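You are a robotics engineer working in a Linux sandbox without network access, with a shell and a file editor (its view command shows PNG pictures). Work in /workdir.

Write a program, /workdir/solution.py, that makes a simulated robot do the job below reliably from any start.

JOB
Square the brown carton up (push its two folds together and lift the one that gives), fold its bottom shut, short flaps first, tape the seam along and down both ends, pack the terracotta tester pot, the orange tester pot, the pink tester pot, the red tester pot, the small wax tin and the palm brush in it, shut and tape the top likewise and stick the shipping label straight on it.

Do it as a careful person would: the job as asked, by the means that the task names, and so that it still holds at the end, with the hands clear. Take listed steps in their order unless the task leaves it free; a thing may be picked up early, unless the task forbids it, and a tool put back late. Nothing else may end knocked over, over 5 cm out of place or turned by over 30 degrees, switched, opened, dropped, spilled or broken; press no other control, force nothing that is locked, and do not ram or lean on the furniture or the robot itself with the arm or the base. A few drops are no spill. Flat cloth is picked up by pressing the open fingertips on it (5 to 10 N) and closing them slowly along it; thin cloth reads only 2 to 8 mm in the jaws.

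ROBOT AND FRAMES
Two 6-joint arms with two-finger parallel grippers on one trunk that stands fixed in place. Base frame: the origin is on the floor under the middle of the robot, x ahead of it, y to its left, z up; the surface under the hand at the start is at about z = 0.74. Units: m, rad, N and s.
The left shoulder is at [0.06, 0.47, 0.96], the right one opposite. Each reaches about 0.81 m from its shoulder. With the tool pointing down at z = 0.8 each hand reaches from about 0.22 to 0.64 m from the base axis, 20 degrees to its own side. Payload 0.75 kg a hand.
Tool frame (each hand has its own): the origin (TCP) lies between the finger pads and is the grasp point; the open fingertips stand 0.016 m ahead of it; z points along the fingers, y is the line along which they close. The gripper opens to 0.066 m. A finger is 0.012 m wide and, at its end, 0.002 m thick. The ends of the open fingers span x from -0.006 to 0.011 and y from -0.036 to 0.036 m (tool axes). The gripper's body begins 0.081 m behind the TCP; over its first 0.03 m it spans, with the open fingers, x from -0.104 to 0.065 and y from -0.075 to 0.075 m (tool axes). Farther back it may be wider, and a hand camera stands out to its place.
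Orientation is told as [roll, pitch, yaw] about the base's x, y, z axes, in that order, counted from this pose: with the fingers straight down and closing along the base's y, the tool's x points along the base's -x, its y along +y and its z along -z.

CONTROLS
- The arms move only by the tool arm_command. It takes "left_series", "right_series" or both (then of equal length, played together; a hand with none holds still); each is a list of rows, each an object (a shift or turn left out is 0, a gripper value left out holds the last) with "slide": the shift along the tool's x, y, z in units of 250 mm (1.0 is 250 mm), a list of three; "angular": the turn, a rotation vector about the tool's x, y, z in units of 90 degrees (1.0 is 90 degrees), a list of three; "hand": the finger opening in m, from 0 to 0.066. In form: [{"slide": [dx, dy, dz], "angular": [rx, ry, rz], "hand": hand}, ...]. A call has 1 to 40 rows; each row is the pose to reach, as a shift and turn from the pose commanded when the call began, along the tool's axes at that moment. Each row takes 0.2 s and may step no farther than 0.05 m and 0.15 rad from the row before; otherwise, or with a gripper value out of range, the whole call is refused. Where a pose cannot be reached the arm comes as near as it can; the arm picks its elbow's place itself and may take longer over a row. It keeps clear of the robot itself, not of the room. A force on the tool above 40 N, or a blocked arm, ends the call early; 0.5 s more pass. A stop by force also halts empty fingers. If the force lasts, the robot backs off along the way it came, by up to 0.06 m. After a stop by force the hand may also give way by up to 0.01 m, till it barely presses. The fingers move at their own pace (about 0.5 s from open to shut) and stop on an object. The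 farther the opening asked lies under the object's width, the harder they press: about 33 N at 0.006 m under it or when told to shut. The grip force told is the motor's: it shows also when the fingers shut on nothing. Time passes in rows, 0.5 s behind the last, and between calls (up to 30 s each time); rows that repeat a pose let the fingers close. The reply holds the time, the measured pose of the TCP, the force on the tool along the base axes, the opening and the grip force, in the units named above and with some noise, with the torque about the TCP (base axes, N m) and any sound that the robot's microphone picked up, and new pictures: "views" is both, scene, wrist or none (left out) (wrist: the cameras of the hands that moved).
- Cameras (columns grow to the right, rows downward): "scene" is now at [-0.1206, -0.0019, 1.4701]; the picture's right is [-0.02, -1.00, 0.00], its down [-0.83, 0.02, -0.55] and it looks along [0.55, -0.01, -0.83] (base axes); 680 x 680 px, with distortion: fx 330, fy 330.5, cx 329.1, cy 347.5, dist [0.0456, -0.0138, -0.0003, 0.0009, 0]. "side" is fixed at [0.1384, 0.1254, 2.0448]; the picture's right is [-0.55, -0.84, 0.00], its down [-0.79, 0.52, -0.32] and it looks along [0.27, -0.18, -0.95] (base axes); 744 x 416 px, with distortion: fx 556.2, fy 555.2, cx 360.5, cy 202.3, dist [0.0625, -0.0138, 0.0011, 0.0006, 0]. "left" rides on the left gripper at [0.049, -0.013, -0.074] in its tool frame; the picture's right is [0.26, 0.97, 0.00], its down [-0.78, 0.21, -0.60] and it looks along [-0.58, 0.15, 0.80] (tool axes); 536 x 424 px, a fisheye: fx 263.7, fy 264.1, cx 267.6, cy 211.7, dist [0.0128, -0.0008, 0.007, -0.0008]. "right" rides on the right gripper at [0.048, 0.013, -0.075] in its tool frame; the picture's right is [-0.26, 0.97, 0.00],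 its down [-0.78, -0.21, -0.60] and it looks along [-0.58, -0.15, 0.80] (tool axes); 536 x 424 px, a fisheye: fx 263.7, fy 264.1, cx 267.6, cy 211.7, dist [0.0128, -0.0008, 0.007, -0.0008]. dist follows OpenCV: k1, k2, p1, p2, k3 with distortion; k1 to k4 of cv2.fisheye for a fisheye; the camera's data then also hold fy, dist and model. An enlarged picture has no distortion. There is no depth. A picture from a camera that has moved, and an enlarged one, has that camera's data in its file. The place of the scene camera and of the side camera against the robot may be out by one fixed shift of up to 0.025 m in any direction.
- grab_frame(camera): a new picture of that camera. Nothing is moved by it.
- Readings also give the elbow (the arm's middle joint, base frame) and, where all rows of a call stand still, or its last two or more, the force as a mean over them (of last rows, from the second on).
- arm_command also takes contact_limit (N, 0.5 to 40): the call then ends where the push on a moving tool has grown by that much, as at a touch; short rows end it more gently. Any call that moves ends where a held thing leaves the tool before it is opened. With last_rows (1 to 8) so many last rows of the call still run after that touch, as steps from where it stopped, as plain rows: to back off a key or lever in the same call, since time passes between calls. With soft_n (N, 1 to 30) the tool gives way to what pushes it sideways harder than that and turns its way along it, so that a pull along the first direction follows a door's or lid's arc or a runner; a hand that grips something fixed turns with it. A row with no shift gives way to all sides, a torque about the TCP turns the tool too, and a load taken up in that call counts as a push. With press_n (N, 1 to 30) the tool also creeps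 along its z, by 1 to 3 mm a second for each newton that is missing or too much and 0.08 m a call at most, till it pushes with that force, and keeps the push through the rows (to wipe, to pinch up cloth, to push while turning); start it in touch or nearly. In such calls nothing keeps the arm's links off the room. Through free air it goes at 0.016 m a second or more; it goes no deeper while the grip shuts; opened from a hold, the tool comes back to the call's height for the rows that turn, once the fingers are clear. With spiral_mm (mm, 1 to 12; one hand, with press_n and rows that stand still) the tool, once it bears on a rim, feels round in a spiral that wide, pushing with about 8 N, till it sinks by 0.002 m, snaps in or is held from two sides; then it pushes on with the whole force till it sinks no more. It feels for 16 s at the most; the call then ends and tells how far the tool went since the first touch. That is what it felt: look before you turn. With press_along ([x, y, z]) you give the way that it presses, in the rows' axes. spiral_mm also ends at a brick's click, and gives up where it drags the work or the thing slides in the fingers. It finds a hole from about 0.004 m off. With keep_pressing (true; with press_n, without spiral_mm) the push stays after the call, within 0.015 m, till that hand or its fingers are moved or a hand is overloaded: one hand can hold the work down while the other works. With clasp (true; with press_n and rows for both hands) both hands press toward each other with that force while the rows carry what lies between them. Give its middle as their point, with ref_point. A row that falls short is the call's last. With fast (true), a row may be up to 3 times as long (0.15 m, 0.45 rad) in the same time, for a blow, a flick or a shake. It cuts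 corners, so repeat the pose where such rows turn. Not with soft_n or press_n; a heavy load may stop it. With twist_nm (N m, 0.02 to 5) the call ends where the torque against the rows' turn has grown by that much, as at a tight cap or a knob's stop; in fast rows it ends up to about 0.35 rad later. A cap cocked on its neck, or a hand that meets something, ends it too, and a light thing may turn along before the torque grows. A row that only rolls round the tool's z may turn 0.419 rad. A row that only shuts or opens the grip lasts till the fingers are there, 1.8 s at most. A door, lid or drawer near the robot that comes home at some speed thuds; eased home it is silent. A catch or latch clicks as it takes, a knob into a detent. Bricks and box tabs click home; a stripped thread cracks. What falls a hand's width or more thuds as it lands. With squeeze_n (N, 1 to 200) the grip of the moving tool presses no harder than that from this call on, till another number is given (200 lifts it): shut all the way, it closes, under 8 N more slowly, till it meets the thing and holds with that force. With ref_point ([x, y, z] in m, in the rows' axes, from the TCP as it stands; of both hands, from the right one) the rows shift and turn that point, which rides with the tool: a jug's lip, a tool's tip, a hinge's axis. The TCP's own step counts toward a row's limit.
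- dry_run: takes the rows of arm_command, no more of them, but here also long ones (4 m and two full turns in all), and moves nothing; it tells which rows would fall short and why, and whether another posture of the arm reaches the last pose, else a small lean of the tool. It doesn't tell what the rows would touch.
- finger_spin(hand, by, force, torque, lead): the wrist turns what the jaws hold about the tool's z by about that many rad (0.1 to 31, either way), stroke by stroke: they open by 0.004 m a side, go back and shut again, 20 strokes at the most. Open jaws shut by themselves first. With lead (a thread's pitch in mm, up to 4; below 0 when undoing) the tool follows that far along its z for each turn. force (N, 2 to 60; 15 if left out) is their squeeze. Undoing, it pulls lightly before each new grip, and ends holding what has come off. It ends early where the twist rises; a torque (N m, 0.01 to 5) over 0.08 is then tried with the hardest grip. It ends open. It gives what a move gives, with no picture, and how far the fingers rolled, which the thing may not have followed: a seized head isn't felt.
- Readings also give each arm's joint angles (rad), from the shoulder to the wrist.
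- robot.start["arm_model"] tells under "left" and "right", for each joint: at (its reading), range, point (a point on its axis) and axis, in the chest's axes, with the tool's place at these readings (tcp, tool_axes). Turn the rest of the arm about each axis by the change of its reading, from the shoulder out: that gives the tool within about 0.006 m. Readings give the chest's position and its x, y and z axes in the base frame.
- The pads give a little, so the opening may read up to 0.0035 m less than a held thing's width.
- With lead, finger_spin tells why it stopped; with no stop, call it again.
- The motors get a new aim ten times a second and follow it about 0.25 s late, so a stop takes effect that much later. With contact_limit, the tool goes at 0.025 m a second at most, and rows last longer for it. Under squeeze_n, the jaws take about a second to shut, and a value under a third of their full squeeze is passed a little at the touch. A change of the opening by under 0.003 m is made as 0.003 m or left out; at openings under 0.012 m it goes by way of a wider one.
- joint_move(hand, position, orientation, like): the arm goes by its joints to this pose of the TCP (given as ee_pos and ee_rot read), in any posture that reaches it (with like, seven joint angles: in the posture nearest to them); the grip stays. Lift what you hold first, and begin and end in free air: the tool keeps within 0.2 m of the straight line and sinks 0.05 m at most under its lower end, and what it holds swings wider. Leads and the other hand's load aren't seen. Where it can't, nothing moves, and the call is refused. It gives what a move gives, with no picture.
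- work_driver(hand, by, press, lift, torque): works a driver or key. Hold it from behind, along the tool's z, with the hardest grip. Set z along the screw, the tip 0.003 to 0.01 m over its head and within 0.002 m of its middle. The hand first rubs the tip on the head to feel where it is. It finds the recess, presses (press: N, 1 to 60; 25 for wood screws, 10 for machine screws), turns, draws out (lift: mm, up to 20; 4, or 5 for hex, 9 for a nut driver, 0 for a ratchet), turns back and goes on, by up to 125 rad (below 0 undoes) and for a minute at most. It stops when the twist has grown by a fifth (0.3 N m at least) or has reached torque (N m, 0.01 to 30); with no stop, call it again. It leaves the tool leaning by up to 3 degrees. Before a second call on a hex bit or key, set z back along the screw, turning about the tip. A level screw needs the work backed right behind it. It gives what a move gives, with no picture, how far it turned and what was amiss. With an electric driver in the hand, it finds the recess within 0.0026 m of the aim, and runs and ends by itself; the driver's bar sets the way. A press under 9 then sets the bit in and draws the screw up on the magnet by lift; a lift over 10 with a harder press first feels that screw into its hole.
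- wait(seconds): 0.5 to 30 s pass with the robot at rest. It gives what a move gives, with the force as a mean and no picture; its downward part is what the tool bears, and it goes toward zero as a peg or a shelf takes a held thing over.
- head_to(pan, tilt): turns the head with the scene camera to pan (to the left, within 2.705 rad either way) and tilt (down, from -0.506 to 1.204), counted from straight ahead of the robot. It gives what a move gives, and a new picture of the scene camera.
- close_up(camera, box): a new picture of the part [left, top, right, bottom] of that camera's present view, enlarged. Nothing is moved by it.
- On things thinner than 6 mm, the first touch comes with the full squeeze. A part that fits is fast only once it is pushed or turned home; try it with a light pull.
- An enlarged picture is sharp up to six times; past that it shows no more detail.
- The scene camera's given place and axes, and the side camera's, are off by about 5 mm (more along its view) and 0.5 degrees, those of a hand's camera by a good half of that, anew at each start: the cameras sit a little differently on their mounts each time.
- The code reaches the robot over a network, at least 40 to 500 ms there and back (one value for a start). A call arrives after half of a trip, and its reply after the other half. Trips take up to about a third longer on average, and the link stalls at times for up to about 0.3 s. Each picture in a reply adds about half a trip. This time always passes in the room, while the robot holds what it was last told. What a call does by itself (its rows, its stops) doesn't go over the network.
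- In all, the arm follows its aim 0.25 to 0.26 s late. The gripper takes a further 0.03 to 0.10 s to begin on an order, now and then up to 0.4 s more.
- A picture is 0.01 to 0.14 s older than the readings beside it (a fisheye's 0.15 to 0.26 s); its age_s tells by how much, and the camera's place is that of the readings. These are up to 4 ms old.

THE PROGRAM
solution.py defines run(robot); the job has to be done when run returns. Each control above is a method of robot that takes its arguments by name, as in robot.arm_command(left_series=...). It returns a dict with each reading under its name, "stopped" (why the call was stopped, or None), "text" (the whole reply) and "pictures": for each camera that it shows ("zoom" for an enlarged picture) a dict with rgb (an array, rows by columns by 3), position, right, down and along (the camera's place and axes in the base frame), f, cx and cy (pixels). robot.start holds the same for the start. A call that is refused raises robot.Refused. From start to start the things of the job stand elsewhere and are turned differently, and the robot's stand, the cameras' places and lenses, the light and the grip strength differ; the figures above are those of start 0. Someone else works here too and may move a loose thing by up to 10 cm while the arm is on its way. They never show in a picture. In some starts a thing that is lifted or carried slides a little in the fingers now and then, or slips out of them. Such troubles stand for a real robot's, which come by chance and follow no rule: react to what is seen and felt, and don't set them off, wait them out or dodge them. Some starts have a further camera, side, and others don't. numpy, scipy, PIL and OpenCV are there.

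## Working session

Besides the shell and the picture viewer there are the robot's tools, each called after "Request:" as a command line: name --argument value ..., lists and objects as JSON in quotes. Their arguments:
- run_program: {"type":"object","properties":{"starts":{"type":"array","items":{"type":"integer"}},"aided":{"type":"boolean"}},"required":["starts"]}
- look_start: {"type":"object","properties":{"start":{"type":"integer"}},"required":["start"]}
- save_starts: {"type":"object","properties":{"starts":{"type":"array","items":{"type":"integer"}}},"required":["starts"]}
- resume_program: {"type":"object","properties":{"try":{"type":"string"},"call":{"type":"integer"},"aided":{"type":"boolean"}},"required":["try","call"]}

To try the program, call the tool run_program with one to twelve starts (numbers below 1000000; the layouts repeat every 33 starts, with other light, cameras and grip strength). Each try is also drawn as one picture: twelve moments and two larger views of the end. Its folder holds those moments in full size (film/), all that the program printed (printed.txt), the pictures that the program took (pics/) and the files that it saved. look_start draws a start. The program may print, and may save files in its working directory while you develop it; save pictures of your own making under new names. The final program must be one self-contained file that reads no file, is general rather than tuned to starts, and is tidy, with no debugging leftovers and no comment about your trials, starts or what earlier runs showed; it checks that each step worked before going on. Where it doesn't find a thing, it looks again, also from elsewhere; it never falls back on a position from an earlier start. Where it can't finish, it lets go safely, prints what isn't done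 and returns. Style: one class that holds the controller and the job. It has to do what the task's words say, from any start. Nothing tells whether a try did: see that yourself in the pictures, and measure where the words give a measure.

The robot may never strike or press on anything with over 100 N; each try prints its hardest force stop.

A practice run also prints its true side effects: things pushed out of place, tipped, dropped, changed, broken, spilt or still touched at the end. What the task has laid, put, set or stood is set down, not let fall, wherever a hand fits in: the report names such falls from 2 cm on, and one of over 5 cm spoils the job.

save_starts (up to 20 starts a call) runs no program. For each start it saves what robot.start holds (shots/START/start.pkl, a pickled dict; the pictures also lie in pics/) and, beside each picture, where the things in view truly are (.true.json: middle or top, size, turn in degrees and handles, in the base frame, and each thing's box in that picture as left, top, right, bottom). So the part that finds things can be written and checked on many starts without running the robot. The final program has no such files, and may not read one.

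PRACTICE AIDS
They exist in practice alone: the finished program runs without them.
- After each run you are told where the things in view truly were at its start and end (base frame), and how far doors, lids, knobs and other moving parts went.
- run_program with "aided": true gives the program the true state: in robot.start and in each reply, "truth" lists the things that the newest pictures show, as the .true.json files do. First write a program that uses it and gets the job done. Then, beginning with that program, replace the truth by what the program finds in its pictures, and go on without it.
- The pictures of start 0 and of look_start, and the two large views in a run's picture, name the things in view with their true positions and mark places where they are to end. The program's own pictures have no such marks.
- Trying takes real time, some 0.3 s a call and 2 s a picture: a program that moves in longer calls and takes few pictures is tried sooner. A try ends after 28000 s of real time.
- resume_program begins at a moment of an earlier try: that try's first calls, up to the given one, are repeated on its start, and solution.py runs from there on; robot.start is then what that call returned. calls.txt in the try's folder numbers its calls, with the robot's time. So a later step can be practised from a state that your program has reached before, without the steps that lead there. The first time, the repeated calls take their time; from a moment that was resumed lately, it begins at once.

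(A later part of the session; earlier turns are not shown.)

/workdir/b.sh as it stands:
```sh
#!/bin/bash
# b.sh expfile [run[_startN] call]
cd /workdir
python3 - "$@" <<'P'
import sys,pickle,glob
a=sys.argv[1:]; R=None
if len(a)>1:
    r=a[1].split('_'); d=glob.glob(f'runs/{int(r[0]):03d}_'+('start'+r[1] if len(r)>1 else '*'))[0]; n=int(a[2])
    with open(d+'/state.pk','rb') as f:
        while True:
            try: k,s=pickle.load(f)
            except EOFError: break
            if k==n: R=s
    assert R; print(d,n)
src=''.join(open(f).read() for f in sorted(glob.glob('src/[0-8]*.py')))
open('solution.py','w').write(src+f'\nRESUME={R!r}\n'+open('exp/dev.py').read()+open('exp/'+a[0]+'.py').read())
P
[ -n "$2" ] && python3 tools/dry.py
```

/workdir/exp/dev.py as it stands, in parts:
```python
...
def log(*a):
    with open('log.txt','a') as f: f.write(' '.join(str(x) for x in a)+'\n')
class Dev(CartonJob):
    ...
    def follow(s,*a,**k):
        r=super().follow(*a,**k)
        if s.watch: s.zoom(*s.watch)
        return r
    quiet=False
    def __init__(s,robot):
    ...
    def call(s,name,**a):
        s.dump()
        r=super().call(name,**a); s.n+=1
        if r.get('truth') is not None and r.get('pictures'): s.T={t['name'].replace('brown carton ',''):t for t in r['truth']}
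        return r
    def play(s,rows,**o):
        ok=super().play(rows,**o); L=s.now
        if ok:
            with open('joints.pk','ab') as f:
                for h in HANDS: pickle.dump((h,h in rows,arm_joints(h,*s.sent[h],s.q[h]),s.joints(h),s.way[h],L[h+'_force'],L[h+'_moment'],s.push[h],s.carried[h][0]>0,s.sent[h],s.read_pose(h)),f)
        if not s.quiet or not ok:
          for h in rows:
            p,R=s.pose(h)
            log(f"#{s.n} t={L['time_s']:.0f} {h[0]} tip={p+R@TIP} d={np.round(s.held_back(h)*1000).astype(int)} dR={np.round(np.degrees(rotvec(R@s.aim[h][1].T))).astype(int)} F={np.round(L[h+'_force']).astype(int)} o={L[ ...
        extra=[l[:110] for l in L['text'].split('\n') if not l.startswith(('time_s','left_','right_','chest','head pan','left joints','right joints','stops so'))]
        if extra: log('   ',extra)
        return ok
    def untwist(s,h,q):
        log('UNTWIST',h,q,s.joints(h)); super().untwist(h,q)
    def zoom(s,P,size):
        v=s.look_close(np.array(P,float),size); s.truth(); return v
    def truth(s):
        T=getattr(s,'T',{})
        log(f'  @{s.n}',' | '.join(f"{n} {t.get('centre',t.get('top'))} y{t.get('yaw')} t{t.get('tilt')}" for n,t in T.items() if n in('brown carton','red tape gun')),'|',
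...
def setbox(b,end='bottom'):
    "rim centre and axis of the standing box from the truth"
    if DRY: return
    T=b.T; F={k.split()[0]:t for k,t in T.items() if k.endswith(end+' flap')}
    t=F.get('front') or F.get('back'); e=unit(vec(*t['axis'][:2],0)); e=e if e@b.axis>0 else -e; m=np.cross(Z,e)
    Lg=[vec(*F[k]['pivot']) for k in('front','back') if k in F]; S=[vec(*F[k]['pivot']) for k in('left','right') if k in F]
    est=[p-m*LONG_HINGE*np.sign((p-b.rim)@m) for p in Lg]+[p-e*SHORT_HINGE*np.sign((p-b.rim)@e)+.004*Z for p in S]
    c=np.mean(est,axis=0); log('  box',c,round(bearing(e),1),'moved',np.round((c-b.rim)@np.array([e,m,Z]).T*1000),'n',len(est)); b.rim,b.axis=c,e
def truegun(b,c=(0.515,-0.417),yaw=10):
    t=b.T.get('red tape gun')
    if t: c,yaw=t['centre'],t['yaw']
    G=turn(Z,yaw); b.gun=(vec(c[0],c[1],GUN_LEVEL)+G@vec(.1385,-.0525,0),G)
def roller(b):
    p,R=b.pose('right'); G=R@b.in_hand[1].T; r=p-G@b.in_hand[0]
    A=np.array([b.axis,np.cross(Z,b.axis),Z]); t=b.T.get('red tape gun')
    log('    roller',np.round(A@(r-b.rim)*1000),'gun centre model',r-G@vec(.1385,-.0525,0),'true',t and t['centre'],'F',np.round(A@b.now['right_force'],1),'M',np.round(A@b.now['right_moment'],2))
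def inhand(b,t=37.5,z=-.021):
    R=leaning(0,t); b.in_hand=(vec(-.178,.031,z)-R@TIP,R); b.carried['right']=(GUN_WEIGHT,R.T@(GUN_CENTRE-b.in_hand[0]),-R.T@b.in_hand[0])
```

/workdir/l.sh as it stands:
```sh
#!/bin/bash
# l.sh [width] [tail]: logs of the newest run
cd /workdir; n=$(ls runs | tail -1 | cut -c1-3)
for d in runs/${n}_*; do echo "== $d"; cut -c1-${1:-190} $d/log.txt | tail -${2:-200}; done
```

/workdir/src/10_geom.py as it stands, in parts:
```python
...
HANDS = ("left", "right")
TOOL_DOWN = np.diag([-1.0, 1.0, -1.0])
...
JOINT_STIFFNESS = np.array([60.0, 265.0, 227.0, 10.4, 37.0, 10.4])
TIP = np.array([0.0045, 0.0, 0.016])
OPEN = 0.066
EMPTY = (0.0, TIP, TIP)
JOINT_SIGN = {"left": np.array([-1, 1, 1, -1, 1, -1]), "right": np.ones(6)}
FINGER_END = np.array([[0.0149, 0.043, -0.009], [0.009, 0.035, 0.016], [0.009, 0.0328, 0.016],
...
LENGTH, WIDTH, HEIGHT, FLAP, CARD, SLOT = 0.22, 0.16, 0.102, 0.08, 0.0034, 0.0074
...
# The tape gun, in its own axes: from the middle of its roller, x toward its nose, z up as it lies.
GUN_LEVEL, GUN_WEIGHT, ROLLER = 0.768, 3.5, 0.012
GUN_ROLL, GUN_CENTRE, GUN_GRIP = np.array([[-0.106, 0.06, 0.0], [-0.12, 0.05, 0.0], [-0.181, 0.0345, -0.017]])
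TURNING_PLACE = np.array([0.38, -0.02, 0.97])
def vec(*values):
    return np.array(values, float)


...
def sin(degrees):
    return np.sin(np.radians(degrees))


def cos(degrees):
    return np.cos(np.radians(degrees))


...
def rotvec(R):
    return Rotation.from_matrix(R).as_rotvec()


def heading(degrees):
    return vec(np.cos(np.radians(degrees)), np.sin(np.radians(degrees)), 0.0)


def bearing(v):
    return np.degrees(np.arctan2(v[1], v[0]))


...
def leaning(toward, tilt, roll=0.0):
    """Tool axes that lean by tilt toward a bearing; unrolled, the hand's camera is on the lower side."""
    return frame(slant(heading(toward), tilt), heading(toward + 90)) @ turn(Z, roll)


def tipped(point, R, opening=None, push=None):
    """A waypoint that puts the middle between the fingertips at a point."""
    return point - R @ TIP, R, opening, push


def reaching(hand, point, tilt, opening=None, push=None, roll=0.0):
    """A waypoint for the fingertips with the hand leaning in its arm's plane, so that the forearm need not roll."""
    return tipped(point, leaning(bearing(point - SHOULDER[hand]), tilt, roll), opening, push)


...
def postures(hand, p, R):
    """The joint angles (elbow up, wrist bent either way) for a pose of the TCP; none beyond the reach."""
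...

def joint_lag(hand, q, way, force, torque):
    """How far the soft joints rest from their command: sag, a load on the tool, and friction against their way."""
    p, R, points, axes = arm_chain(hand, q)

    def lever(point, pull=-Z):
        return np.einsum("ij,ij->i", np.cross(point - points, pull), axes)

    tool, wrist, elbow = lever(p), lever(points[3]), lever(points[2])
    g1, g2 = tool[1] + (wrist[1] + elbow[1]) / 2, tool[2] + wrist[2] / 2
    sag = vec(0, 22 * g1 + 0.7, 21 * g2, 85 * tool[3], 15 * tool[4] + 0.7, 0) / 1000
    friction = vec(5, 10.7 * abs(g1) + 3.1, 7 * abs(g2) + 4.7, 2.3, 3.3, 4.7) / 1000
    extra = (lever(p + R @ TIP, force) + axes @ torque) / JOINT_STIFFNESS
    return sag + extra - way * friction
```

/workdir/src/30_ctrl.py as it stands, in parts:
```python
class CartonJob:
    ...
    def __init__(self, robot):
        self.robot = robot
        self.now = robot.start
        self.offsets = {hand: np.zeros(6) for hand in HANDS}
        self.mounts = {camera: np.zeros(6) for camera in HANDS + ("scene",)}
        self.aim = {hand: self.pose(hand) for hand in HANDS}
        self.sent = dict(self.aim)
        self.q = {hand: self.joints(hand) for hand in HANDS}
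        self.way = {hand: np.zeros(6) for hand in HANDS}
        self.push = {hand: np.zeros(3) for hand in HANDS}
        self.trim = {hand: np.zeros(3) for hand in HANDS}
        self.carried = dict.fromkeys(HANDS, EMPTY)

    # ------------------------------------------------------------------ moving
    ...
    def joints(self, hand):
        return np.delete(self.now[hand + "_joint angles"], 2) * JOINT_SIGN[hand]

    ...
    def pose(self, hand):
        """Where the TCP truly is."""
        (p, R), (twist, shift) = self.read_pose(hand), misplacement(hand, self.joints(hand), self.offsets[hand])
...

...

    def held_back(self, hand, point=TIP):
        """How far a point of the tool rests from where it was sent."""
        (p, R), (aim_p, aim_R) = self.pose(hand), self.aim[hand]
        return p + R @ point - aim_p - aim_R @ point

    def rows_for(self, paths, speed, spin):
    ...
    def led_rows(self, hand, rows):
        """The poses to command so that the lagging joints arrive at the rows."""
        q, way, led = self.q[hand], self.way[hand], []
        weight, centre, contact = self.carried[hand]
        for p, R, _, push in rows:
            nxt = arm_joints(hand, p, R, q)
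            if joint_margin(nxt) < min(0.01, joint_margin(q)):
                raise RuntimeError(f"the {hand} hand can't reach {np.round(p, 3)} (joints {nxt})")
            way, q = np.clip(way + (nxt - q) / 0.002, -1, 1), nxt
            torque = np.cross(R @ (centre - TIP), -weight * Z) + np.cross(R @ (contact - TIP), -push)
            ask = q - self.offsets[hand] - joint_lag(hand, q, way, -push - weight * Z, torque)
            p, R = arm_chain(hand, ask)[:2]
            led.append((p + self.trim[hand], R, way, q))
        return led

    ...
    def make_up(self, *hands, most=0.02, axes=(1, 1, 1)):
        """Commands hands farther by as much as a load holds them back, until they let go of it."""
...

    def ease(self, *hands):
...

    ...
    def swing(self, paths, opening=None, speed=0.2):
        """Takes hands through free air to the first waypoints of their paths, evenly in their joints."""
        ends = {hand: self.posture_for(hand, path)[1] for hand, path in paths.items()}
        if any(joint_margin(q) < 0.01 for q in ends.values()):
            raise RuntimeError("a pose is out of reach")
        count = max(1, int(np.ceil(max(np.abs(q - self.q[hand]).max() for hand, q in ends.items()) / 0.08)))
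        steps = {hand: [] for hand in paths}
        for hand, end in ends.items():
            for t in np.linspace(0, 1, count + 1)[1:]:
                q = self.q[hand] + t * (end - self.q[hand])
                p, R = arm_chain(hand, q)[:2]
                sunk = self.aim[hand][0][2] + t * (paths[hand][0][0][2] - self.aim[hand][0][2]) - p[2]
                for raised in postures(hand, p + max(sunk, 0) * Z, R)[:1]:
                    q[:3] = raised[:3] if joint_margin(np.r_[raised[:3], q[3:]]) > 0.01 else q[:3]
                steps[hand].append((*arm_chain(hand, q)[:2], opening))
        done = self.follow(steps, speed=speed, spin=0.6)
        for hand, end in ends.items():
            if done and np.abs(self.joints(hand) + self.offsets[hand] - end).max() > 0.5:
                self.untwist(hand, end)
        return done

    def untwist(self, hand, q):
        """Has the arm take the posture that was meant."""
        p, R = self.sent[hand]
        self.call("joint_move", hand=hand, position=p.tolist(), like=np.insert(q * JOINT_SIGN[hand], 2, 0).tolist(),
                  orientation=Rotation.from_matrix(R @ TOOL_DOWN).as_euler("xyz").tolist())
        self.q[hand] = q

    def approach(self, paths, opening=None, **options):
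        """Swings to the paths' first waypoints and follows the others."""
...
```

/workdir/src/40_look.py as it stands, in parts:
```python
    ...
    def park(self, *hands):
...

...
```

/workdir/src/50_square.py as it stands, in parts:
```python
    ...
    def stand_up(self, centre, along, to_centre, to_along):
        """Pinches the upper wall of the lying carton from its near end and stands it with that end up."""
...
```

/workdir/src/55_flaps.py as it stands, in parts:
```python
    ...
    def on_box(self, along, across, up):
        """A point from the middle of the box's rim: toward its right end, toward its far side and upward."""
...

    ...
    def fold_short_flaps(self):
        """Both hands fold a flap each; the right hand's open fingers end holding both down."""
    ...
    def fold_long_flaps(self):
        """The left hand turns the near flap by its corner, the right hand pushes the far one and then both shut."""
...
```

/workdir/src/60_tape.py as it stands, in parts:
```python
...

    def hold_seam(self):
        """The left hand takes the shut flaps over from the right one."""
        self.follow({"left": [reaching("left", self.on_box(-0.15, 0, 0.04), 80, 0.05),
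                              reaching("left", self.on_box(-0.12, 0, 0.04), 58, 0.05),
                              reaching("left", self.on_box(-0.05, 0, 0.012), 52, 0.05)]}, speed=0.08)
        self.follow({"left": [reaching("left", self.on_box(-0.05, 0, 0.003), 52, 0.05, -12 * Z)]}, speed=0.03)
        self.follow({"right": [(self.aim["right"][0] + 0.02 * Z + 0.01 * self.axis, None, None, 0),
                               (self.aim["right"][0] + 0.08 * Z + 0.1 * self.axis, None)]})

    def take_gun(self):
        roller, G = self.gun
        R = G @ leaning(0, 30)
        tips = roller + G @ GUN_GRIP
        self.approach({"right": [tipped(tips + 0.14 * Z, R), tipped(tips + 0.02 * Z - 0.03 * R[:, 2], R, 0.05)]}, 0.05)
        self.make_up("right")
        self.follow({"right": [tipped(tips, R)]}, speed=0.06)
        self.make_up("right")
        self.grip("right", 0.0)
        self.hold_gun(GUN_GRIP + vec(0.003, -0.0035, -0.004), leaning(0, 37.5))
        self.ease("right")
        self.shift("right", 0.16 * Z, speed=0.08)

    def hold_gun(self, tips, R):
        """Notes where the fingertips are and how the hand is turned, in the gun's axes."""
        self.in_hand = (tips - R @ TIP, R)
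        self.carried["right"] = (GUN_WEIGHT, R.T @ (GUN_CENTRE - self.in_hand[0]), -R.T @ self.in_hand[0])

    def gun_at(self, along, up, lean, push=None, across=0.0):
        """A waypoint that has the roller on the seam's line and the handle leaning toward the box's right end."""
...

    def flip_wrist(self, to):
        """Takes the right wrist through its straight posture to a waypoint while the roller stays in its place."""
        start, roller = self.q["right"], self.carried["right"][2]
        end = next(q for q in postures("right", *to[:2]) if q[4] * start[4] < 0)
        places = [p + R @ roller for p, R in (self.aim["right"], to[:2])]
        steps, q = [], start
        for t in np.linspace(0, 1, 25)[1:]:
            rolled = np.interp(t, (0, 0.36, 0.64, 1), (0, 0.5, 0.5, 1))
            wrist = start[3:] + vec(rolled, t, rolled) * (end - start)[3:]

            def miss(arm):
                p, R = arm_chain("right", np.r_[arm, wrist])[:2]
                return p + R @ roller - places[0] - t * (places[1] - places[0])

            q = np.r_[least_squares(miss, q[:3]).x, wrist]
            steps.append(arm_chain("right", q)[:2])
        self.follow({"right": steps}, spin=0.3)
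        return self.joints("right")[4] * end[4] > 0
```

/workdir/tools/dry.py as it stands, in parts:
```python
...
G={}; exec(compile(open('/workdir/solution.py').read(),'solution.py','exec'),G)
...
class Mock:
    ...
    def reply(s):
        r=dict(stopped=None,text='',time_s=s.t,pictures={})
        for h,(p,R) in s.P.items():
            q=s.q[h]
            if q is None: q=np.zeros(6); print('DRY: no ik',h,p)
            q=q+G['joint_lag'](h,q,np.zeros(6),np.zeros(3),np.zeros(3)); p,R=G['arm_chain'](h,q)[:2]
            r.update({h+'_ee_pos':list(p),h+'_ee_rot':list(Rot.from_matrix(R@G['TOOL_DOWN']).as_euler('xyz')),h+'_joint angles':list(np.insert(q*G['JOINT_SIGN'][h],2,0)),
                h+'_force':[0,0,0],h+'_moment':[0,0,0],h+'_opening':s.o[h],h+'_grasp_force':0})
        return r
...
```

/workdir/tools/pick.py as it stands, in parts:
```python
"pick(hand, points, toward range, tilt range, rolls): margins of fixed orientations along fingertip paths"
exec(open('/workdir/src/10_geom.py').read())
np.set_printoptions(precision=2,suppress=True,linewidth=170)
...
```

```bash
cd /workdir && python3 - <<'E'
s=open('src/30_ctrl.py').read()
s=s.replace("        self.carried = dict.fromkeys(HANDS, EMPTY)\n","        self.contact = dict.fromkeys(HANDS, TIP)\n")
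s=s.replace("        weight, centre, contact = self.carried[hand]\n","")
s=s.replace("""            torque = np.cross(R @ (centre - TIP), -weight * Z) + np.cross(R @ (contact - TIP), -push)
            ask = q - self.offsets[hand] - joint_lag(hand, q, way, -push - weight * Z, torque)
""","""            ask = q - self.offsets[hand] - joint_lag(hand, q, way, -push, self.contact[hand])
""")
s=s.replace("""        for hand, end in ends.items():
            if done and np.abs(self.joints(hand) + self.offsets[hand] - end).max() > 0.5:
                self.untwist(hand, end)
        return done
""","""        return done and all([self.untwist(hand, end) for hand, end in ends.items()])
""")
s=s.replace('''        """Has the arm take the posture that was meant."""
        p, R = self.sent[hand]
        self.call("joint_move", hand=hand, position=p.tolist(), like=np.insert(q * JOINT_SIGN[hand], 2, 0).tolist(),
                  orientation=Rotation.from_matrix(R @ TOOL_DOWN).as_euler("xyz").tolist())
        self.q[hand] = q
''','''        """Has the arm take the posture that was meant, and ends the drift that commands by steps gather."""
        p, R = self.sent[hand]
        try:
            self.call("joint_move", hand=hand, position=p.tolist(), like=np.insert(q * JOINT_SIGN[hand], 2, 0).tolist(),
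                      orientation=Rotation.from_matrix(R @ TOOL_DOWN).as_euler("xyz").tolist())
        except self.robot.Refused:
            pass
        self.q[hand] = min(postures(hand, *self.aim[hand]), key=lambda near: np.abs(near - self.joints(hand)).sum())
        return self.q[hand][4] * q[4] > 0
''')
s=s.replace('''    def held_back(self, hand, point=TIP):
        """How far a point of the tool rests from where it was sent."""
        (p, R), (aim_p, aim_R) = self.pose(hand), self.aim[hand]
        return p + R @ point - aim_p - aim_R @ point
''','''    def held_back(self, hand):
        """How far the tool's working point rests from where it was sent."""
        (p, R), (aim_p, aim_R) = self.pose(hand), self.aim[hand]
        return p - aim_p + (R - aim_R) @ self.contact[hand]
''')
open('src/30_ctrl.py','w').write(s)
s=open('src/10_geom.py').read()
s=s.replace("EMPTY = (0.0, TIP, TIP)\n","")
s=s.replace("def joint_lag(hand, q, way, force, torque):","def joint_lag(hand, q, way, force, contact):")
s=s.replace("extra = (lever(p + R @ TIP, force) + axes @ torque) / JOINT_STIFFNESS","extra = lever(p + R @ contact, force) / JOINT_STIFFNESS")
s=s.replace("GUN_LEVEL, GUN_WEIGHT, ROLLER = 0.768, 3.5, 0.012","GUN_LEVEL, ROLLER = 0.768, 0.012")
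s=s.replace("GUN_ROLL, GUN_CENTRE, GUN_GRIP = np.array([[-0.106, 0.06, 0.0], [-0.12, 0.05, 0.0], [-0.181, 0.0345, -0.017]])","GUN_ROLL, GUN_GRIP = np.array([[-0.106, 0.06, 0.0], [-0.181, 0.0345, -0.017]])\nTAPE_DOWN = 0.05")
open('src/10_geom.py','w').write(s)
s=open('src/60_tape.py').read()
s=s.replace('''        self.carried["right"] = (GUN_WEIGHT, R.T @ (GUN_CENTRE - self.in_hand[0]), -R.T @ self.in_hand[0])''','''        self.contact["right"] = -R.T @ self.in_hand[0]''')
s=s.replace('self.carried["right"][2]','self.contact["right"]')
a=s.index("    def hold_seam"); b=s.index("    def take_gun")
s=s[:a]+'''    def hold_seam(self):
        """The left hand takes the shut flaps over from the right one, and they walk along till it is near the middle."""
        def left(along, up, push=None, tilt=52):
            return reaching("left", self.on_box(along, 0, up), tilt, 0.05, push)

        def right(along, up, push=None):
            return tipped(self.on_box(along, 0, up), leaning(bearing(self.axis), 0), OPEN, push)

        self.follow({"left": [left(-0.15, 0.04, tilt=80), left(-0.13, 0.04, tilt=58), left(-0.085, 0.012)]}, speed=0.08)
        self.follow({"left": [left(-0.085, 0.003, -8 * Z)]}, speed=0.03)
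        self.follow({"right": [right(-0.01, 0.015, 0), right(0.06, 0.015), right(0.06, 0.003, -8 * Z)]}, speed=0.08)
        self.follow({"left": [left(-0.085, 0.015, 0), left(-0.03, 0.015), left(-0.03, 0.003, -12 * Z)]}, speed=0.08)
        self.follow({"right": [right(0.06, 0.02, 0), right(0.16, 0.1)]})

'''+s[b:]+'''
    def tape_seam(self):
        """One strip: up the right end, along the seam and down the left end, where the gun's blade cuts it."""
        end, top = LENGTH / 2 + CARD, CARD / 2

        def rolling(side, along, up, angle, lean, force):
            outward = side * cos(angle) * self.axis + sin(angle) * Z
            return self.gun_at(along + side * ROLLER * cos(angle), up + ROLLER * sin(angle), lean, -force * outward)

        def holding(up, push=None):
            return tipped(self.on_box(-0.04, 0.058, up), leaning(bearing(self.axis) - 41, 50), 0.01, push)

        def go(*path, speed=0.04):
            return self.follow({"right": list(path)}, speed=speed)

        self.swing({"right": [self.gun_at(0.2, 0.03, 50), self.gun_at(0.13, -TAPE_DOWN, 50), self.gun_at(0.04, 0.02, 20)]})
        go(rolling(1, end + 0.015, -TAPE_DOWN + 0.01, 0, 50, 0), speed=0.1)
        self.make_up("right")
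        go(rolling(1, end, -TAPE_DOWN + 0.01, 0, 50, 2.5))
        go(rolling(1, end, -0.02, 0, 50, 2.5))
        go(rolling(1, end, top, 0, 45, 2.5))
        go(*(rolling(1, end, top, angle, 45 - angle / 5, 3) for angle in (30, 60, 90)))
        go(rolling(1, 0.07, top, 90, 22, 4), rolling(1, 0.03, top, 90, 20, 4))
        self.follow({"left": [reaching("left", self.on_box(-0.035, 0, 0.02), 52, push=0), reaching("left", self.on_box(-0.12, 0.04, 0.06), 45)]})
        self.approach({"left": [holding(0.04), holding(0.003, -10 * Z)]}, speed=0.05)
        go(rolling(1, 0.03, top + 0.02, 90, 20, 0))
        self.ease("right")
        self.flip_wrist(rolling(1, 0.03, top + 0.02, 90, -20, 0))
        go(rolling(1, 0.04, top + 0.01, 90, -20, 0))
        self.make_up("right")
        go(rolling(1, 0.04, top, 90, -20, 4))
        go(rolling(1, -0.04, top, 90, -30, 4))
        go(rolling(-1, -end, top, 90, -50, 3))
        go(*(rolling(-1, -end, top, angle, -60 + angle / 9, 3) for angle in (60, 30, 0)))
        go(rolling(-1, -end, -TAPE_DOWN, 0, -60, 2.5))
        for lean in (-50, -40, -30):
            go(rolling(-1, -end, -TAPE_DOWN, 0, lean, 2))
        go(rolling(-1, -end - 0.03, -TAPE_DOWN + 0.02, 0, -30, 0), rolling(-1, -end - 0.04, 0.06, 0, -30, 0), speed=0.08)
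        self.ease("right")
'''
open('src/60_tape.py','w').write(s)
s=open('exp/dev.py').read()
s=s.replace("s.carried[h][0]>0","s.contact[h] is not TIP")
s=s.replace("; b.carried['right']=(GUN_WEIGHT,R.T@(GUN_CENTRE-b.in_hand[0]),-R.T@b.in_hand[0])","; b.contact['right']=-R.T@b.in_hand[0]")
s=s.replace("""    def untwist(s,h,q):
        log('UNTWIST',h,q,s.joints(h)); super().untwist(h,q)
""","""    def untwist(s,h,q):
        j=s.joints(h); d=s.held_back(h); r=super().untwist(h,q)
        if np.abs(j-q).max()>.5 or not r: log('UNTWIST',h,q,j,r)
        if not s.quiet: log(f'#{s.n} sync',h[0],np.round(d*1000).astype(int),np.round(s.held_back(h)*1000).astype(int),np.round(np.degrees(rotvec(s.pose(h)[1]@s.aim[h][1].T)),1))
        return r
""")
s=s.replace("""'gun centre model',r-G@vec(.1385,-.0525,0),'true',t and t['centre'],'F',np.round(A@b.now['right_force'],1),'M',np.round(A@b.now['right_moment'],2))""","""'gun true-model',t and np.round(A@(t['centre']-r+G@vec(.1385,-.0525,0))*1000),'axis',np.round(np.degrees(A@G[:,2])))""")
open('exp/dev.py','w').write(s)
E
sed -i "s/q=q+G\['joint_lag'\](h,q,np.zeros(6),np.zeros(3),np.zeros(3))/q=q+G['joint_lag'](h,q,np.zeros(6),np.zeros(3),np.zeros(3))/" tools/dry.py
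grep -n "carried\|EMPTY" src/*.py; cat exp/e34.py; grep -l stand_up exp/*.py | head -3 | xargs tail -n 12
```

```text
def script(b):
    b.watch=(vec(.38,-.15,.92),.4); self=b
    b.rim,b.axis=vec(.383,-.156,.922),heading(-70)
    b.zoom(*b.watch); setbox(b)
    b.fold_short_flaps(); setbox(b)
    b.fold_long_flaps(); setbox(b)
def script(b):
    b.watch=(vec(.42,-.12,.86),.6)
    c,e=vec(.426,-.161,.823),heading(-73.2)
    b.stand_up(c,e,vec(.38,-.16,.74+.131),heading(-70))
    b.park(); dumpT(b)
```

```bash
cd /workdir && cat > exp/e42.py <<'E'
def script(b):
    self=b; b.quiet=True; b.contact=dict.fromkeys(HANDS,TIP)
    c,e=vec(.426,-.161,.823),heading(-73.2)
    b.stand_up(c,e,vec(.395,-.19,.74+.131),heading(-59))
    b.park(); b.rim,b.axis=vec(.398,-.186,.922),heading(-59); W=(vec(.40,-.19,.92),.45)
    b.zoom(*W); setbox(b)
    b.fold_short_flaps(); b.zoom(*W); setbox(b)
    b.fold_long_flaps(); b.zoom(*W); setbox(b); b.quiet=False
    b.hold_seam(); b.zoom(*W); setbox(b); b.zoom(vec(.45,-.4,.8),.4); truegun(b)
    b.take_gun(); b.zoom(vec(.5,-.4,.92),.4); roller(b)
    b.watch=W; b.rolling=True
    b.tape_seam()
E
python3 - <<'E'
s=open('/workdir/exp/dev.py').read()
s=s.replace("""        if s.watch: s.zoom(*s.watch)
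""","""        if s.watch: s.zoom(*s.watch)
        if getattr(s,'rolling',0) and 'right' in a[0]: roller(s)
""")
open('/workdir/exp/dev.py','w').write(s)
E
./b.sh e42 35 55
```

```text
runs/035_start22 55
DRY #61: joint step 0.34
DRY #73: hands 20 mm apart [('left', [0, 20, 16]), ('right', [-6, 40, 1])]
DRY #74: hands 17 mm apart [('left', [-15, 34, -21]), ('right', [-13, 74, -81])]
DRY #87: hands 23 mm apart [('left', [-12, 25, -14]), ('right', [64, 27, -68])]
DRY #89: hands 24 mm apart [('left', [-113, 21, -100]), ('right', [64, 27, -98])]
DRY #96: joint step 0.39
DRY #98: joint step 0.38
DRY #101: joint step 0.64
DRY t=122 Traceback (most recent call last):
  File "solution.py", line 943, in run
  File "solution.py", line 1009, in script
  File "solution.py", line 868, in tape_seam
  File "solution.py", line 567, in approach
  File "solution.py", line 540, in swing
RuntimeError: a pose is out of reach
```

```bash
cd /workdir && sed -i 's/tipped(self.on_box(-0.04, 0.058, up), leaning(bearing(self.axis) - 41, 50), 0.01, push)/tipped(self.on_box(-0.06, 0.058, up), leaning(bearing(self.axis) - 41, 60), 0.01, push)/; s/\[holding(0.04), holding(0.003/[holding(0.03), holding(0.003/' src/60_tape.py && ./b.sh e42 35 55
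```

```text
runs/035_start22 55
DRY #61: joint step 0.34
DRY #73: hands 20 mm apart [('left', [0, 20, 16]), ('right', [-6, 40, 1])]
DRY #74: hands 17 mm apart [('left', [-15, 34, -21]), ('right', [-13, 74, -81])]
DRY #87: hands 23 mm apart [('left', [-12, 25, -14]), ('right', [64, 27, -68])]
DRY #89: hands 24 mm apart [('left', [-113, 21, -100]), ('right', [64, 27, -98])]
DRY #96: joint step 0.39
DRY #98: joint step 0.38
DRY #101: joint step 0.64
DRY t=160 ok
```

Request:
resume_program --try "035_start22" --call 55 --aided true

```text
start 22: the program ran to its end; ended at 360 s after 98 calls; force stops 0; side effects: kit carton is still touched; kit carton back is still touched; kit carton left is still touched; kit carton back top is still touched; kit gun is still touched; picture: runs/058_start22/film.png
truly, at the start (base frame, m): brown carton middle [0.48, -0.005, 0.742], turned -90.0 degrees; terracotta tester pot middle [0.656, 0.117, 0.766], turned 44.0 degrees; brown carton inside top [0.435, -0.005, 0.823], turned -90.0 degrees; orange tester pot middle [0.316, 0.181, 0.766], turned 121.0 degrees; pink tester pot middle [0.449, 0.139, 0.766], turned -119.0 degrees; red tester pot middle [0.467, 0.268, 0.766], turned -69.0 degrees; small wax tin middle [0.548, 0.328, 0.754], turned -126.0 degrees; palm brush middle [0.35, 0.31, 0.771], turned 65.0 degrees; shipping label middle [0.64, 0.225, 0.815], turned -90.0 degrees; brown carton left bottom flap middle [0.393, 0.025, 0.748], turned to 0.0 degrees (shut 90.0, open 0.0); brown carton front bottom flap middle [0.389, -0.005, 0.742], turned to 0.0 degrees (shut 90.0, open 0.0); brown carton left wall middle [0.48, 0.025, 0.748], turned to 2.0 degrees (shut 90.0, open 0.0); brown carton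 back bottom flap middle [0.389, -0.165, 0.751], turned to 0.0 degrees (shut 90.0, open 0.0); brown carton back wall middle [0.48, -0.165, 0.751], turned to 178.0 degrees (shut 90.0, open 0.0); brown carton left top flap middle [0.567, 0.025, 0.748], turned to 0.0 degrees (shut 90.0, open 0.0); brown carton front top flap middle [0.571, -0.005, 0.742], turned to 0.0 degrees (shut 90.0, open 0.0)
truly, at the end (base frame, m): brown carton middle [0.234, -0.1, 0.897], turned -50.0 degrees; terracotta tester pot middle [0.656, 0.117, 0.766], turned 44.0 degrees; brown carton inside top [0.284, -0.036, 0.941], turned -50.0 degrees; orange tester pot middle [0.316, 0.181, 0.766], turned 121.0 degrees; pink tester pot middle [0.449, 0.139, 0.766], turned -119.0 degrees; red tester pot middle [0.467, 0.268, 0.766], turned -69.0 degrees; small wax tin middle [0.548, 0.328, 0.754], turned -126.0 degrees; palm brush middle [0.35, 0.31, 0.771], turned 65.0 degrees; shipping label middle [0.64, 0.225, 0.815], turned -90.0 degrees; red tape gun middle [0.328, -0.039, 1.139], turned -55.0 degrees; brown carton right wall middle [0.361, -0.125, 0.937], turned to 92.3 degrees (shut 90.0, open 0.0); brown carton back wall middle [0.353, 0.011, 0.9], turned to 87.7 degrees (shut 90.0, open 0.0); brown carton right top flap middle [0.383, -0.146, 0.854], turned to 0.0 degrees (shut 90.0, open 0.0); brown carton back top flap middle [0.377, -0.01, 0.814], turned to -1.6 degrees (shut 90.0, open 0.0); brown carton right bottom flap middle [0.324, -0.086, 0.967], turned to 89.3 degrees (shut 90.0, open 0.0); brown carton back bottom flap middle [0.31, 0.008, 0.97], turned to 52.8 degrees (shut 90.0, open 0.0)
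truly, parts that move: brown carton left bottom flap turns from 90 (shut) to 0 (open) degrees: 0 at the start, 0 to 102.2 on the way, 89.5 at the end; brown carton front bottom flap turns from 90 (shut) to 0 (open) degrees: 0 at the start, -0.4 to 90.3 on the way, 50.6 at the end; brown carton left wall turns from 90 (shut) to 0 (open) degrees: 2 at the start, 2 to 135 on the way, 92.3 at the end; brown carton back bottom flap turns from 90 (shut) to 0 (open) degrees: 0 at the start, -0.2 to 90.3 on the way, 52.8 at the end; brown carton back wall turns from 90 (shut) to 0 (open) degrees: 178 at the start, 45 to 178 on the way, 87.7 at the end; brown carton left top flap turns from 90 (shut) to 0 (open) degrees: 0 at the start, 0 to 0 on the way, -0 at the end; brown carton front top flap turns from 90 (shut) to 0 (open) degrees: 0 at the start, 0 to 1.3 on the way, 1.3 at the end; brown carton back top flap turns from 90 (shut) to 0 (open) degrees: 0 at the start, -2.7 to 0.2 on the way, -1.6 at the end
```

```bash
cd /workdir && ./l.sh 170 | sed 's/brown carton/bc/; s/red tape gun/gun/' | head -90; python3 tools/m.py last -k zoom -c 6 -s 320
```

```text
== runs/058_start22
#58 t=196 r tip=[ 0.286 -0.204  0.913] d=[0 0 0] dR=[0 0 0] F=[-1 -4  4] o=39.9 g=0
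    ["right hand out of reach, approached as far as the arm can: row 5 (row 5: the arm would meet the robot's body; "]
  @68 bc [0.327, -0.228, 0.871] y-59.0 t90 | gun [0.515, -0.417, 0.769] y10.0 t0 | Fb=0 Rb=0 Rt=0 Rw=89
  box [ 0.398 -0.186  0.922] -59.3 moved [-0. -0.  0.] n 2
  @75 bc [0.325, -0.223, 0.871] y-60.0 t90 | Bb=1 Bw=92 Fb=0 Lb=99 Lw=88 Rb=101 Rw=88
  box [ 0.396 -0.183  0.922] -59.3 moved [-3.  0.  0.] n 4
  @86 bc [0.329, -0.221, 0.871] y-60.0 t90 | Bb=90 Bw=91 Fb=90 Lb=90 Lw=89 Rb=90 Rw=89
  box [ 0.4   -0.181  0.922] -59.3 moved [0. 5. 0.] n 4
#87 t=260 l tip=[ 0.356 -0.108  0.934] d=[-1  0  0] dR=[0 0 0] F=[-4  8  0] o=50.4 g=0
#88 t=261 l tip=[ 0.356 -0.108  0.924] d=[-1  0 -1] dR=[0 0 0] F=[ 2 -4 13] o=50.4 g=0
#89 t=265 r tip=[ 0.432 -0.233  0.923] d=[ 1  0 -2] dR=[0 0 0] F=[ 5  4 14] o=65.5 g=1
#90 t=268 l tip=[ 0.384 -0.153  0.924] d=[-1  2 -1] dR=[1 0 0] F=[ 2 -4 18] o=50.4 g=0
#91 t=271 r tip=[ 0.482 -0.322  1.021] d=[ 0 -3 -1] dR=[0 0 0] F=[-11  -4  -4] o=65.5 g=0
  @92 bc [0.324, -0.224, 0.871] y-60.0 t90 | Bb=90 Bw=91 Fb=90 Lb=90 Lt=-0 Lw=89 Rb=90
  box [ 0.396 -0.184  0.922] -59.3 moved [-0. -6.  0.] n 4
  @93 bc [0.324, -0.224, 0.871] y-60.0 t90 | Bb=90 Bw=91 Fb=90 Lb=90 Lt=-0 Lw=89 Rb=90
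#94 t=276 r tip=[ 0.477 -0.443  0.892] d=[ 1 -1  1] dR=[0 0 0] F=[ 8  2 -1] o=49.6 g=0
#95 sync r [ 1 -1  1] [ 1 -1  1] [-0.  -0.3 -0.3]
#96 t=279 r tip=[ 0.463 -0.446  0.797] d=[ 1 -1  0] dR=[-1  0  1] F=[ 2 -1  1] o=49.6 g=0
#97 t=280 r tip=[ 0.461 -0.446  0.795] d=[-1 -1 -2] dR=[0 0 0] F=[3 0 1] o=49.6 g=0
#98 t=282 r tip=[ 0.477 -0.439  0.751] d=[0 3 0] dR=[0 0 1] F=[-4  0  4] o=49.6 g=0
#99 t=283 r tip=[ 0.479 -0.44   0.752] d=[3 2 1] dR=[0 0 1] F=[0 1 1] o=49.6 g=0
#100 t=284 r tip=[ 0.479 -0.441  0.752] d=[3 2 1] dR=[0 0 1] F=[-1  0  2] o=21.9 g=33
#101 t=287 r tip=[ 0.471 -0.44   0.903] d=[ -6   4 -12] dR=[0 1 1] F=[ 1  0 -9] o=21.7 g=32
  @102 bc [0.324, -0.224, 0.871] y-60.0 t90 | gun [0.51, -0.416, 0.916] y11.0 t10 | Bb=90 Bw=91 Fb=90 Lb=90 Lw=89 Rb=90
    roller [349.  92. -26.] gun true-model [ 5. -1. -2.] axis [ 3.  8. 57.]
#104 t=298 r tip=[ 0.595 -0.481  1.036] d=[ 0 -1 -5] dR=[0 1 0] F=[-12   5  -6] o=21.7 g=33
  @105 bc [0.324, -0.224, 0.871] y-60.0 t90 | gun [0.575, -0.476, 0.999] y120.0 t90 | Bb=90 Bw=91 Fb=90 Lb=90 Lw=89 Rb=90
    roller [200.  -1.  25.] gun true-model [2. 6. 5.] axis [ -0. -57.   0.]
#106 sync r [ 0 -1 -5] [-1 -2 -6] [-0.1  0.7  0. ]
#107 t=301 r tip=[ 0.566 -0.427  0.965] d=[-1  1 -7] dR=[0 1 0] F=[11 -3 -7] o=21.7 g=34
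  @108 bc [0.324, -0.224, 0.871] y-60.0 t90 | gun [0.545, -0.422, 0.928] y120.0 t90 | Bb=90 Bw=91 Fb=90 Lb=90 Lw=89 Rb=90
    roller [139.  -0. -47.] gun true-model [2. 7. 5.] axis [  0. -57.   1.]
#109 t=302 r tip=[ 0.564 -0.426  0.968] d=[-3  2 -3] dR=[0 1 0] F=[  0   0 -10] o=21.7 g=33
  @110 bc [0.324, -0.224, 0.871] y-60.0 t90 | gun [0.543, -0.421, 0.932] y120.0 t90 | Bb=90 Bw=91 Fb=90 Lb=90 Lw=89 Rb=90
    roller [137.  -1. -43.] gun true-model [2. 6. 5.] axis [  0. -57.   1.]
#111 t=303 r tip=[ 0.558 -0.415  0.974] d=[-1  0  3] dR=[0 1 0] F=[12 -6 -7] o=21.7 g=33
    ['heard: rip']
  @112 bc [0.324, -0.223, 0.871] y-60.0 t90 | gun [0.538, -0.41, 0.938] y121.0 t90 | Bb=90 Bw=91 Fb=90 Lb=90 Lw=89 Rb=90
    roller [125.  -1. -37.] gun true-model [2. 7. 5.] axis [  0. -57.   1.]
#113 t=305 r tip=[ 0.558 -0.415  0.994] d=[-1  1  4] dR=[0 1 0] F=[  2  -3 -11] o=21.9 g=34
    ['heard: rip']
  @114 bc [0.324, -0.223, 0.871] y-60.0 t90 | gun [0.538, -0.41, 0.958] y120.0 t90 | Bb=90 Bw=91 Fb=90 Lb=90 Lw=89 Rb=90
    roller [124.  -0. -16.] gun true-model [3. 7. 5.] axis [  0. -57.   0.]
#115 t=307 r tip=[ 0.551 -0.398  1.031] d=[-7 12 10] dR=[2 2 1] F=[ 2 -1 -8] o=21.9 g=33
  @116 bc [0.324, -0.223, 0.871] y-60.0 t90 | gun [0.532, -0.396, 0.994] y121.0 t90 | Bb=90 Bw=91 Fb=90 Lb=90 Lw=89 Rb=90
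    roller [112.   0.  11.] gun true-model [3. 6. 5.] axis [  1. -57.   1.]
#117 t=310 r tip=[ 0.525 -0.37   1.07 ] d=[ -5 -18 -15] dR=[-4  1  2] F=[10 -2 -3] o=21.9 g=33
  @118 bc [0.324, -0.223, 0.871] y-60.0 t90 | gun [0.514, -0.383, 1.031] y126.0 t89 | Bb=90 Bw=91 Fb=90 Lb=90 Lw=89 Rb=90
    roller [127. -14.  -1.] gun true-model [1. 6. 5.] axis [  2. -57.   3.]
#119 t=314 r tip=[ 0.482 -0.298  1.081] d=[ 10 -42 -19] dR=[-7 -1  1] F=[12 -5 -2] o=25.3 g=33
  @120 bc [0.299, -0.206, 0.871] y-69.0 t90 | gun [0.476, -0.327, 1.046] y-154.0 t80 | Bb=90 Bw=91 Fb=90 Lb=90 Lw=89 Rb=90
    roller [ 71. -13.  -6.] gun true-model [10.  3.  7.] axis [  1. -57.   2.]
#121 t=317 l tip=[ 0.367 -0.058  0.981] d=[-1  2 -1] dR=[0 0 0] F=[ 4 -8 -2] o=50.4 g=0
  @122 bc [0.268, -0.157, 0.871] y-66.0 t89 | gun [0.461, -0.302, 1.041] y145.0 t84 | Bb=51 Bw=90 Fb=51 Lb=87 Lw=90 Rb=87
#123 t=322 l tip=[ 0.413 -0.104  0.954] d=[-2 -1  2] dR=[0 0 0] F=[-9  8  1] o=50.4 g=0
  @124 bc [0.267, -0.157, 0.871] y-66.0 t89 | gun [0.46, -0.302, 1.04] y145.0 t84 | Bb=51 Bw=90 Fb=51 Lb=87 Lw=90 Rb=87
#125 sync l [-2 -1  2] [-1 -1  2] [-0.4  0.2 -0.2]
#126 t=324 l tip=[ 0.418 -0.085  0.883] d=[  3  18 -42] dR=[ 6 -3 -2] F=[ 1 -1  2] o=10.3 g=0
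  @127 bc [0.262, -0.16, 0.871] y-65.0 t90 | gun [0.46, -0.302, 1.04] y145.0 t84 | Bb=51 Bt=-0 Bw=90 Lb=87 Lw=90 Rb=87
#128 t=326 r tip=[ 0.474 -0.276  1.11 ] d=[-4 -2 -2] dR=[-1  1  0] F=[  0   0 -10] o=21.7 g=33
  @129 bc [0.256, -0.159, 0.869] y-64.0 t88 | gun [0.459, -0.292, 1.069] y136.0 t85 | Bb=51 Bt=-0 Bw=90 Lb=87 Lw=90 Rb=87
    roller [30. -4. 32.] gun true-model [-1.  1.  3.] axis [  0. -57.   1.]
#130 t=334 r tip=[ 0.414 -0.174  1.127] d=[-1 -2 -7] dR=[0 1 0] F=[-5 -7 -9] o=21.7 g=33
  @131 bc [0.259, -0.159, 0.87] y-63.0 t88 | gun [0.41, -0.211, 1.097] y-72.0 t86 | Bb=51 Bt=-0 Bw=90 Lb=87 Lw=90 Rb=87
    roller [32. -2. 27.] gun true-model [-3. -1. -0.] axis [ -0. -57.   1.]
#132 t=335 r tip=[ 0.418 -0.181  1.118] d=[-2 -1 -5] dR=[ 0  1 -1] F=[ 4  9 -1] o=21.7 g=33
  @133 bc [0.263, -0.161, 0.871] y-63.0 t89 | gun [0.415, -0.218, 1.088] y-73.0 t86 | Bb=51 Bt=-0 Bw=90 Lb=87 Lw=90 Rb=87
    roller [40. -2. 19.] gun true-model [-3. -0. -1.] axis [ -1. -57.   1.]
#134 t=336 r tip=[ 0.417 -0.181  1.117] d=[-5 -3 -7] dR=[-1  1  0] F=[-2  0 -9] o=21.7 g=33
  @135 bc [0.263, -0.161, 0.871] y-63.0 t89 | gun [0.414, -0.218, 1.087] y-74.0 t85 | Bb=51 Bt=-0 Bw=90 Lb=87 Lw=90 Rb=87
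    roller [40. -5. 17.] gun true-model [-4.  0. -0.] axis [  0. -57.   1.]
#136 t=338 r tip=[ 0.416 -0.181  1.106] d=[-12   2  -7] dR=[ 1  3 -1] F=[0 1 1] o=21.7 g=33
  @137 bc [0.258, -0.154, 0.871] y-62.0 t90 | gun [0.411, -0.218, 1.075] y-79.0 t84 | Bb=51 Bt=-0 Bw=90 Lb=87 Rb=87 Rw=90
    roller [ 32. -10.   6.] gun true-model [-3.  0. -1.] axis [ -1. -57.   2.]
#138 t=341 r tip=[ 0.368 -0.097  1.092] d=[ -7 -13 -14] dR=[ 0  4 -3] F=[  1 -14  -6] o=22.2 g=33
    ['heard: rip']
  @139 bc [0.237, -0.123, 0.868] y-52.0 t82 | gun [0.367, -0.139, 1.068] y-66.0 t88 | Bb=52 Bt=-0 Bw=90 Fb=51 Rb=87 Rw=90
    roller [-32. -12.   0.] gun true-model [-1.  2. -1.] axis [ -3. -57.   3.]
#140 t=346 r tip=[ 0.337 -0.     1.073] d=[ 27 -30  -1] dR=[-1  1 -6] F=[  8 -20   0] o=24.4 g=32
  @141 bc [0.242, -0.111, 0.88] y-46.0 t83 | gun [0.339, -0.051, 1.067] y-62.0 t88 | Bb=72 Bt=-1 Bw=88 Fb=51 Rb=89 Rw=92
    roller [-74.   8.  13.] gun true-model [3. 1. 3.] axis [ -6. -57.   1.]
#142 t=348 r tip=[0.315 0.034 1.049] d=[ 31 -30  21] dR=[-4 -2 -4] F=[  3 -20  -1] o=24.1 g=32
  @143 bc [0.245, -0.115, 0.869] y-47.0 t82 | gun [0.32, -0.017, 1.054] y-57.0 t91 | Bb=67 Bt=-1 Bw=88 Lb=89 Rb=89 Rw=92
    roller [-84.  12.  22.] gun true-model [3. 2. 3.] axis [ -4. -57.  -0.]
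#144 t=351 r tip=[0.32  0.038 1.017] d=[ 44 -27  43] dR=[-4 -5 -3] F=[ 8  2 13] o=25.8 g=33
  @145 bc [0.244, -0.117, 0.865] y-47.0 t83 | gun [0.327, -0.013, 1.027] y-57.0 t84 | Bb=86 Bt=-1 Bw=88 Lb=90 Rb=89 Rw=92
    roller [-80.  24.  -7.] gun true-model [4. 3. 8.] axis [ -3. -57.  -2.]
#146 t=353 r tip=[0.323 0.022 1.039] d=[ 41 -24  41] dR=[-4 -5 -1] F=[6 8 7] o=26.0 g=33
runs/058_start22 31
```

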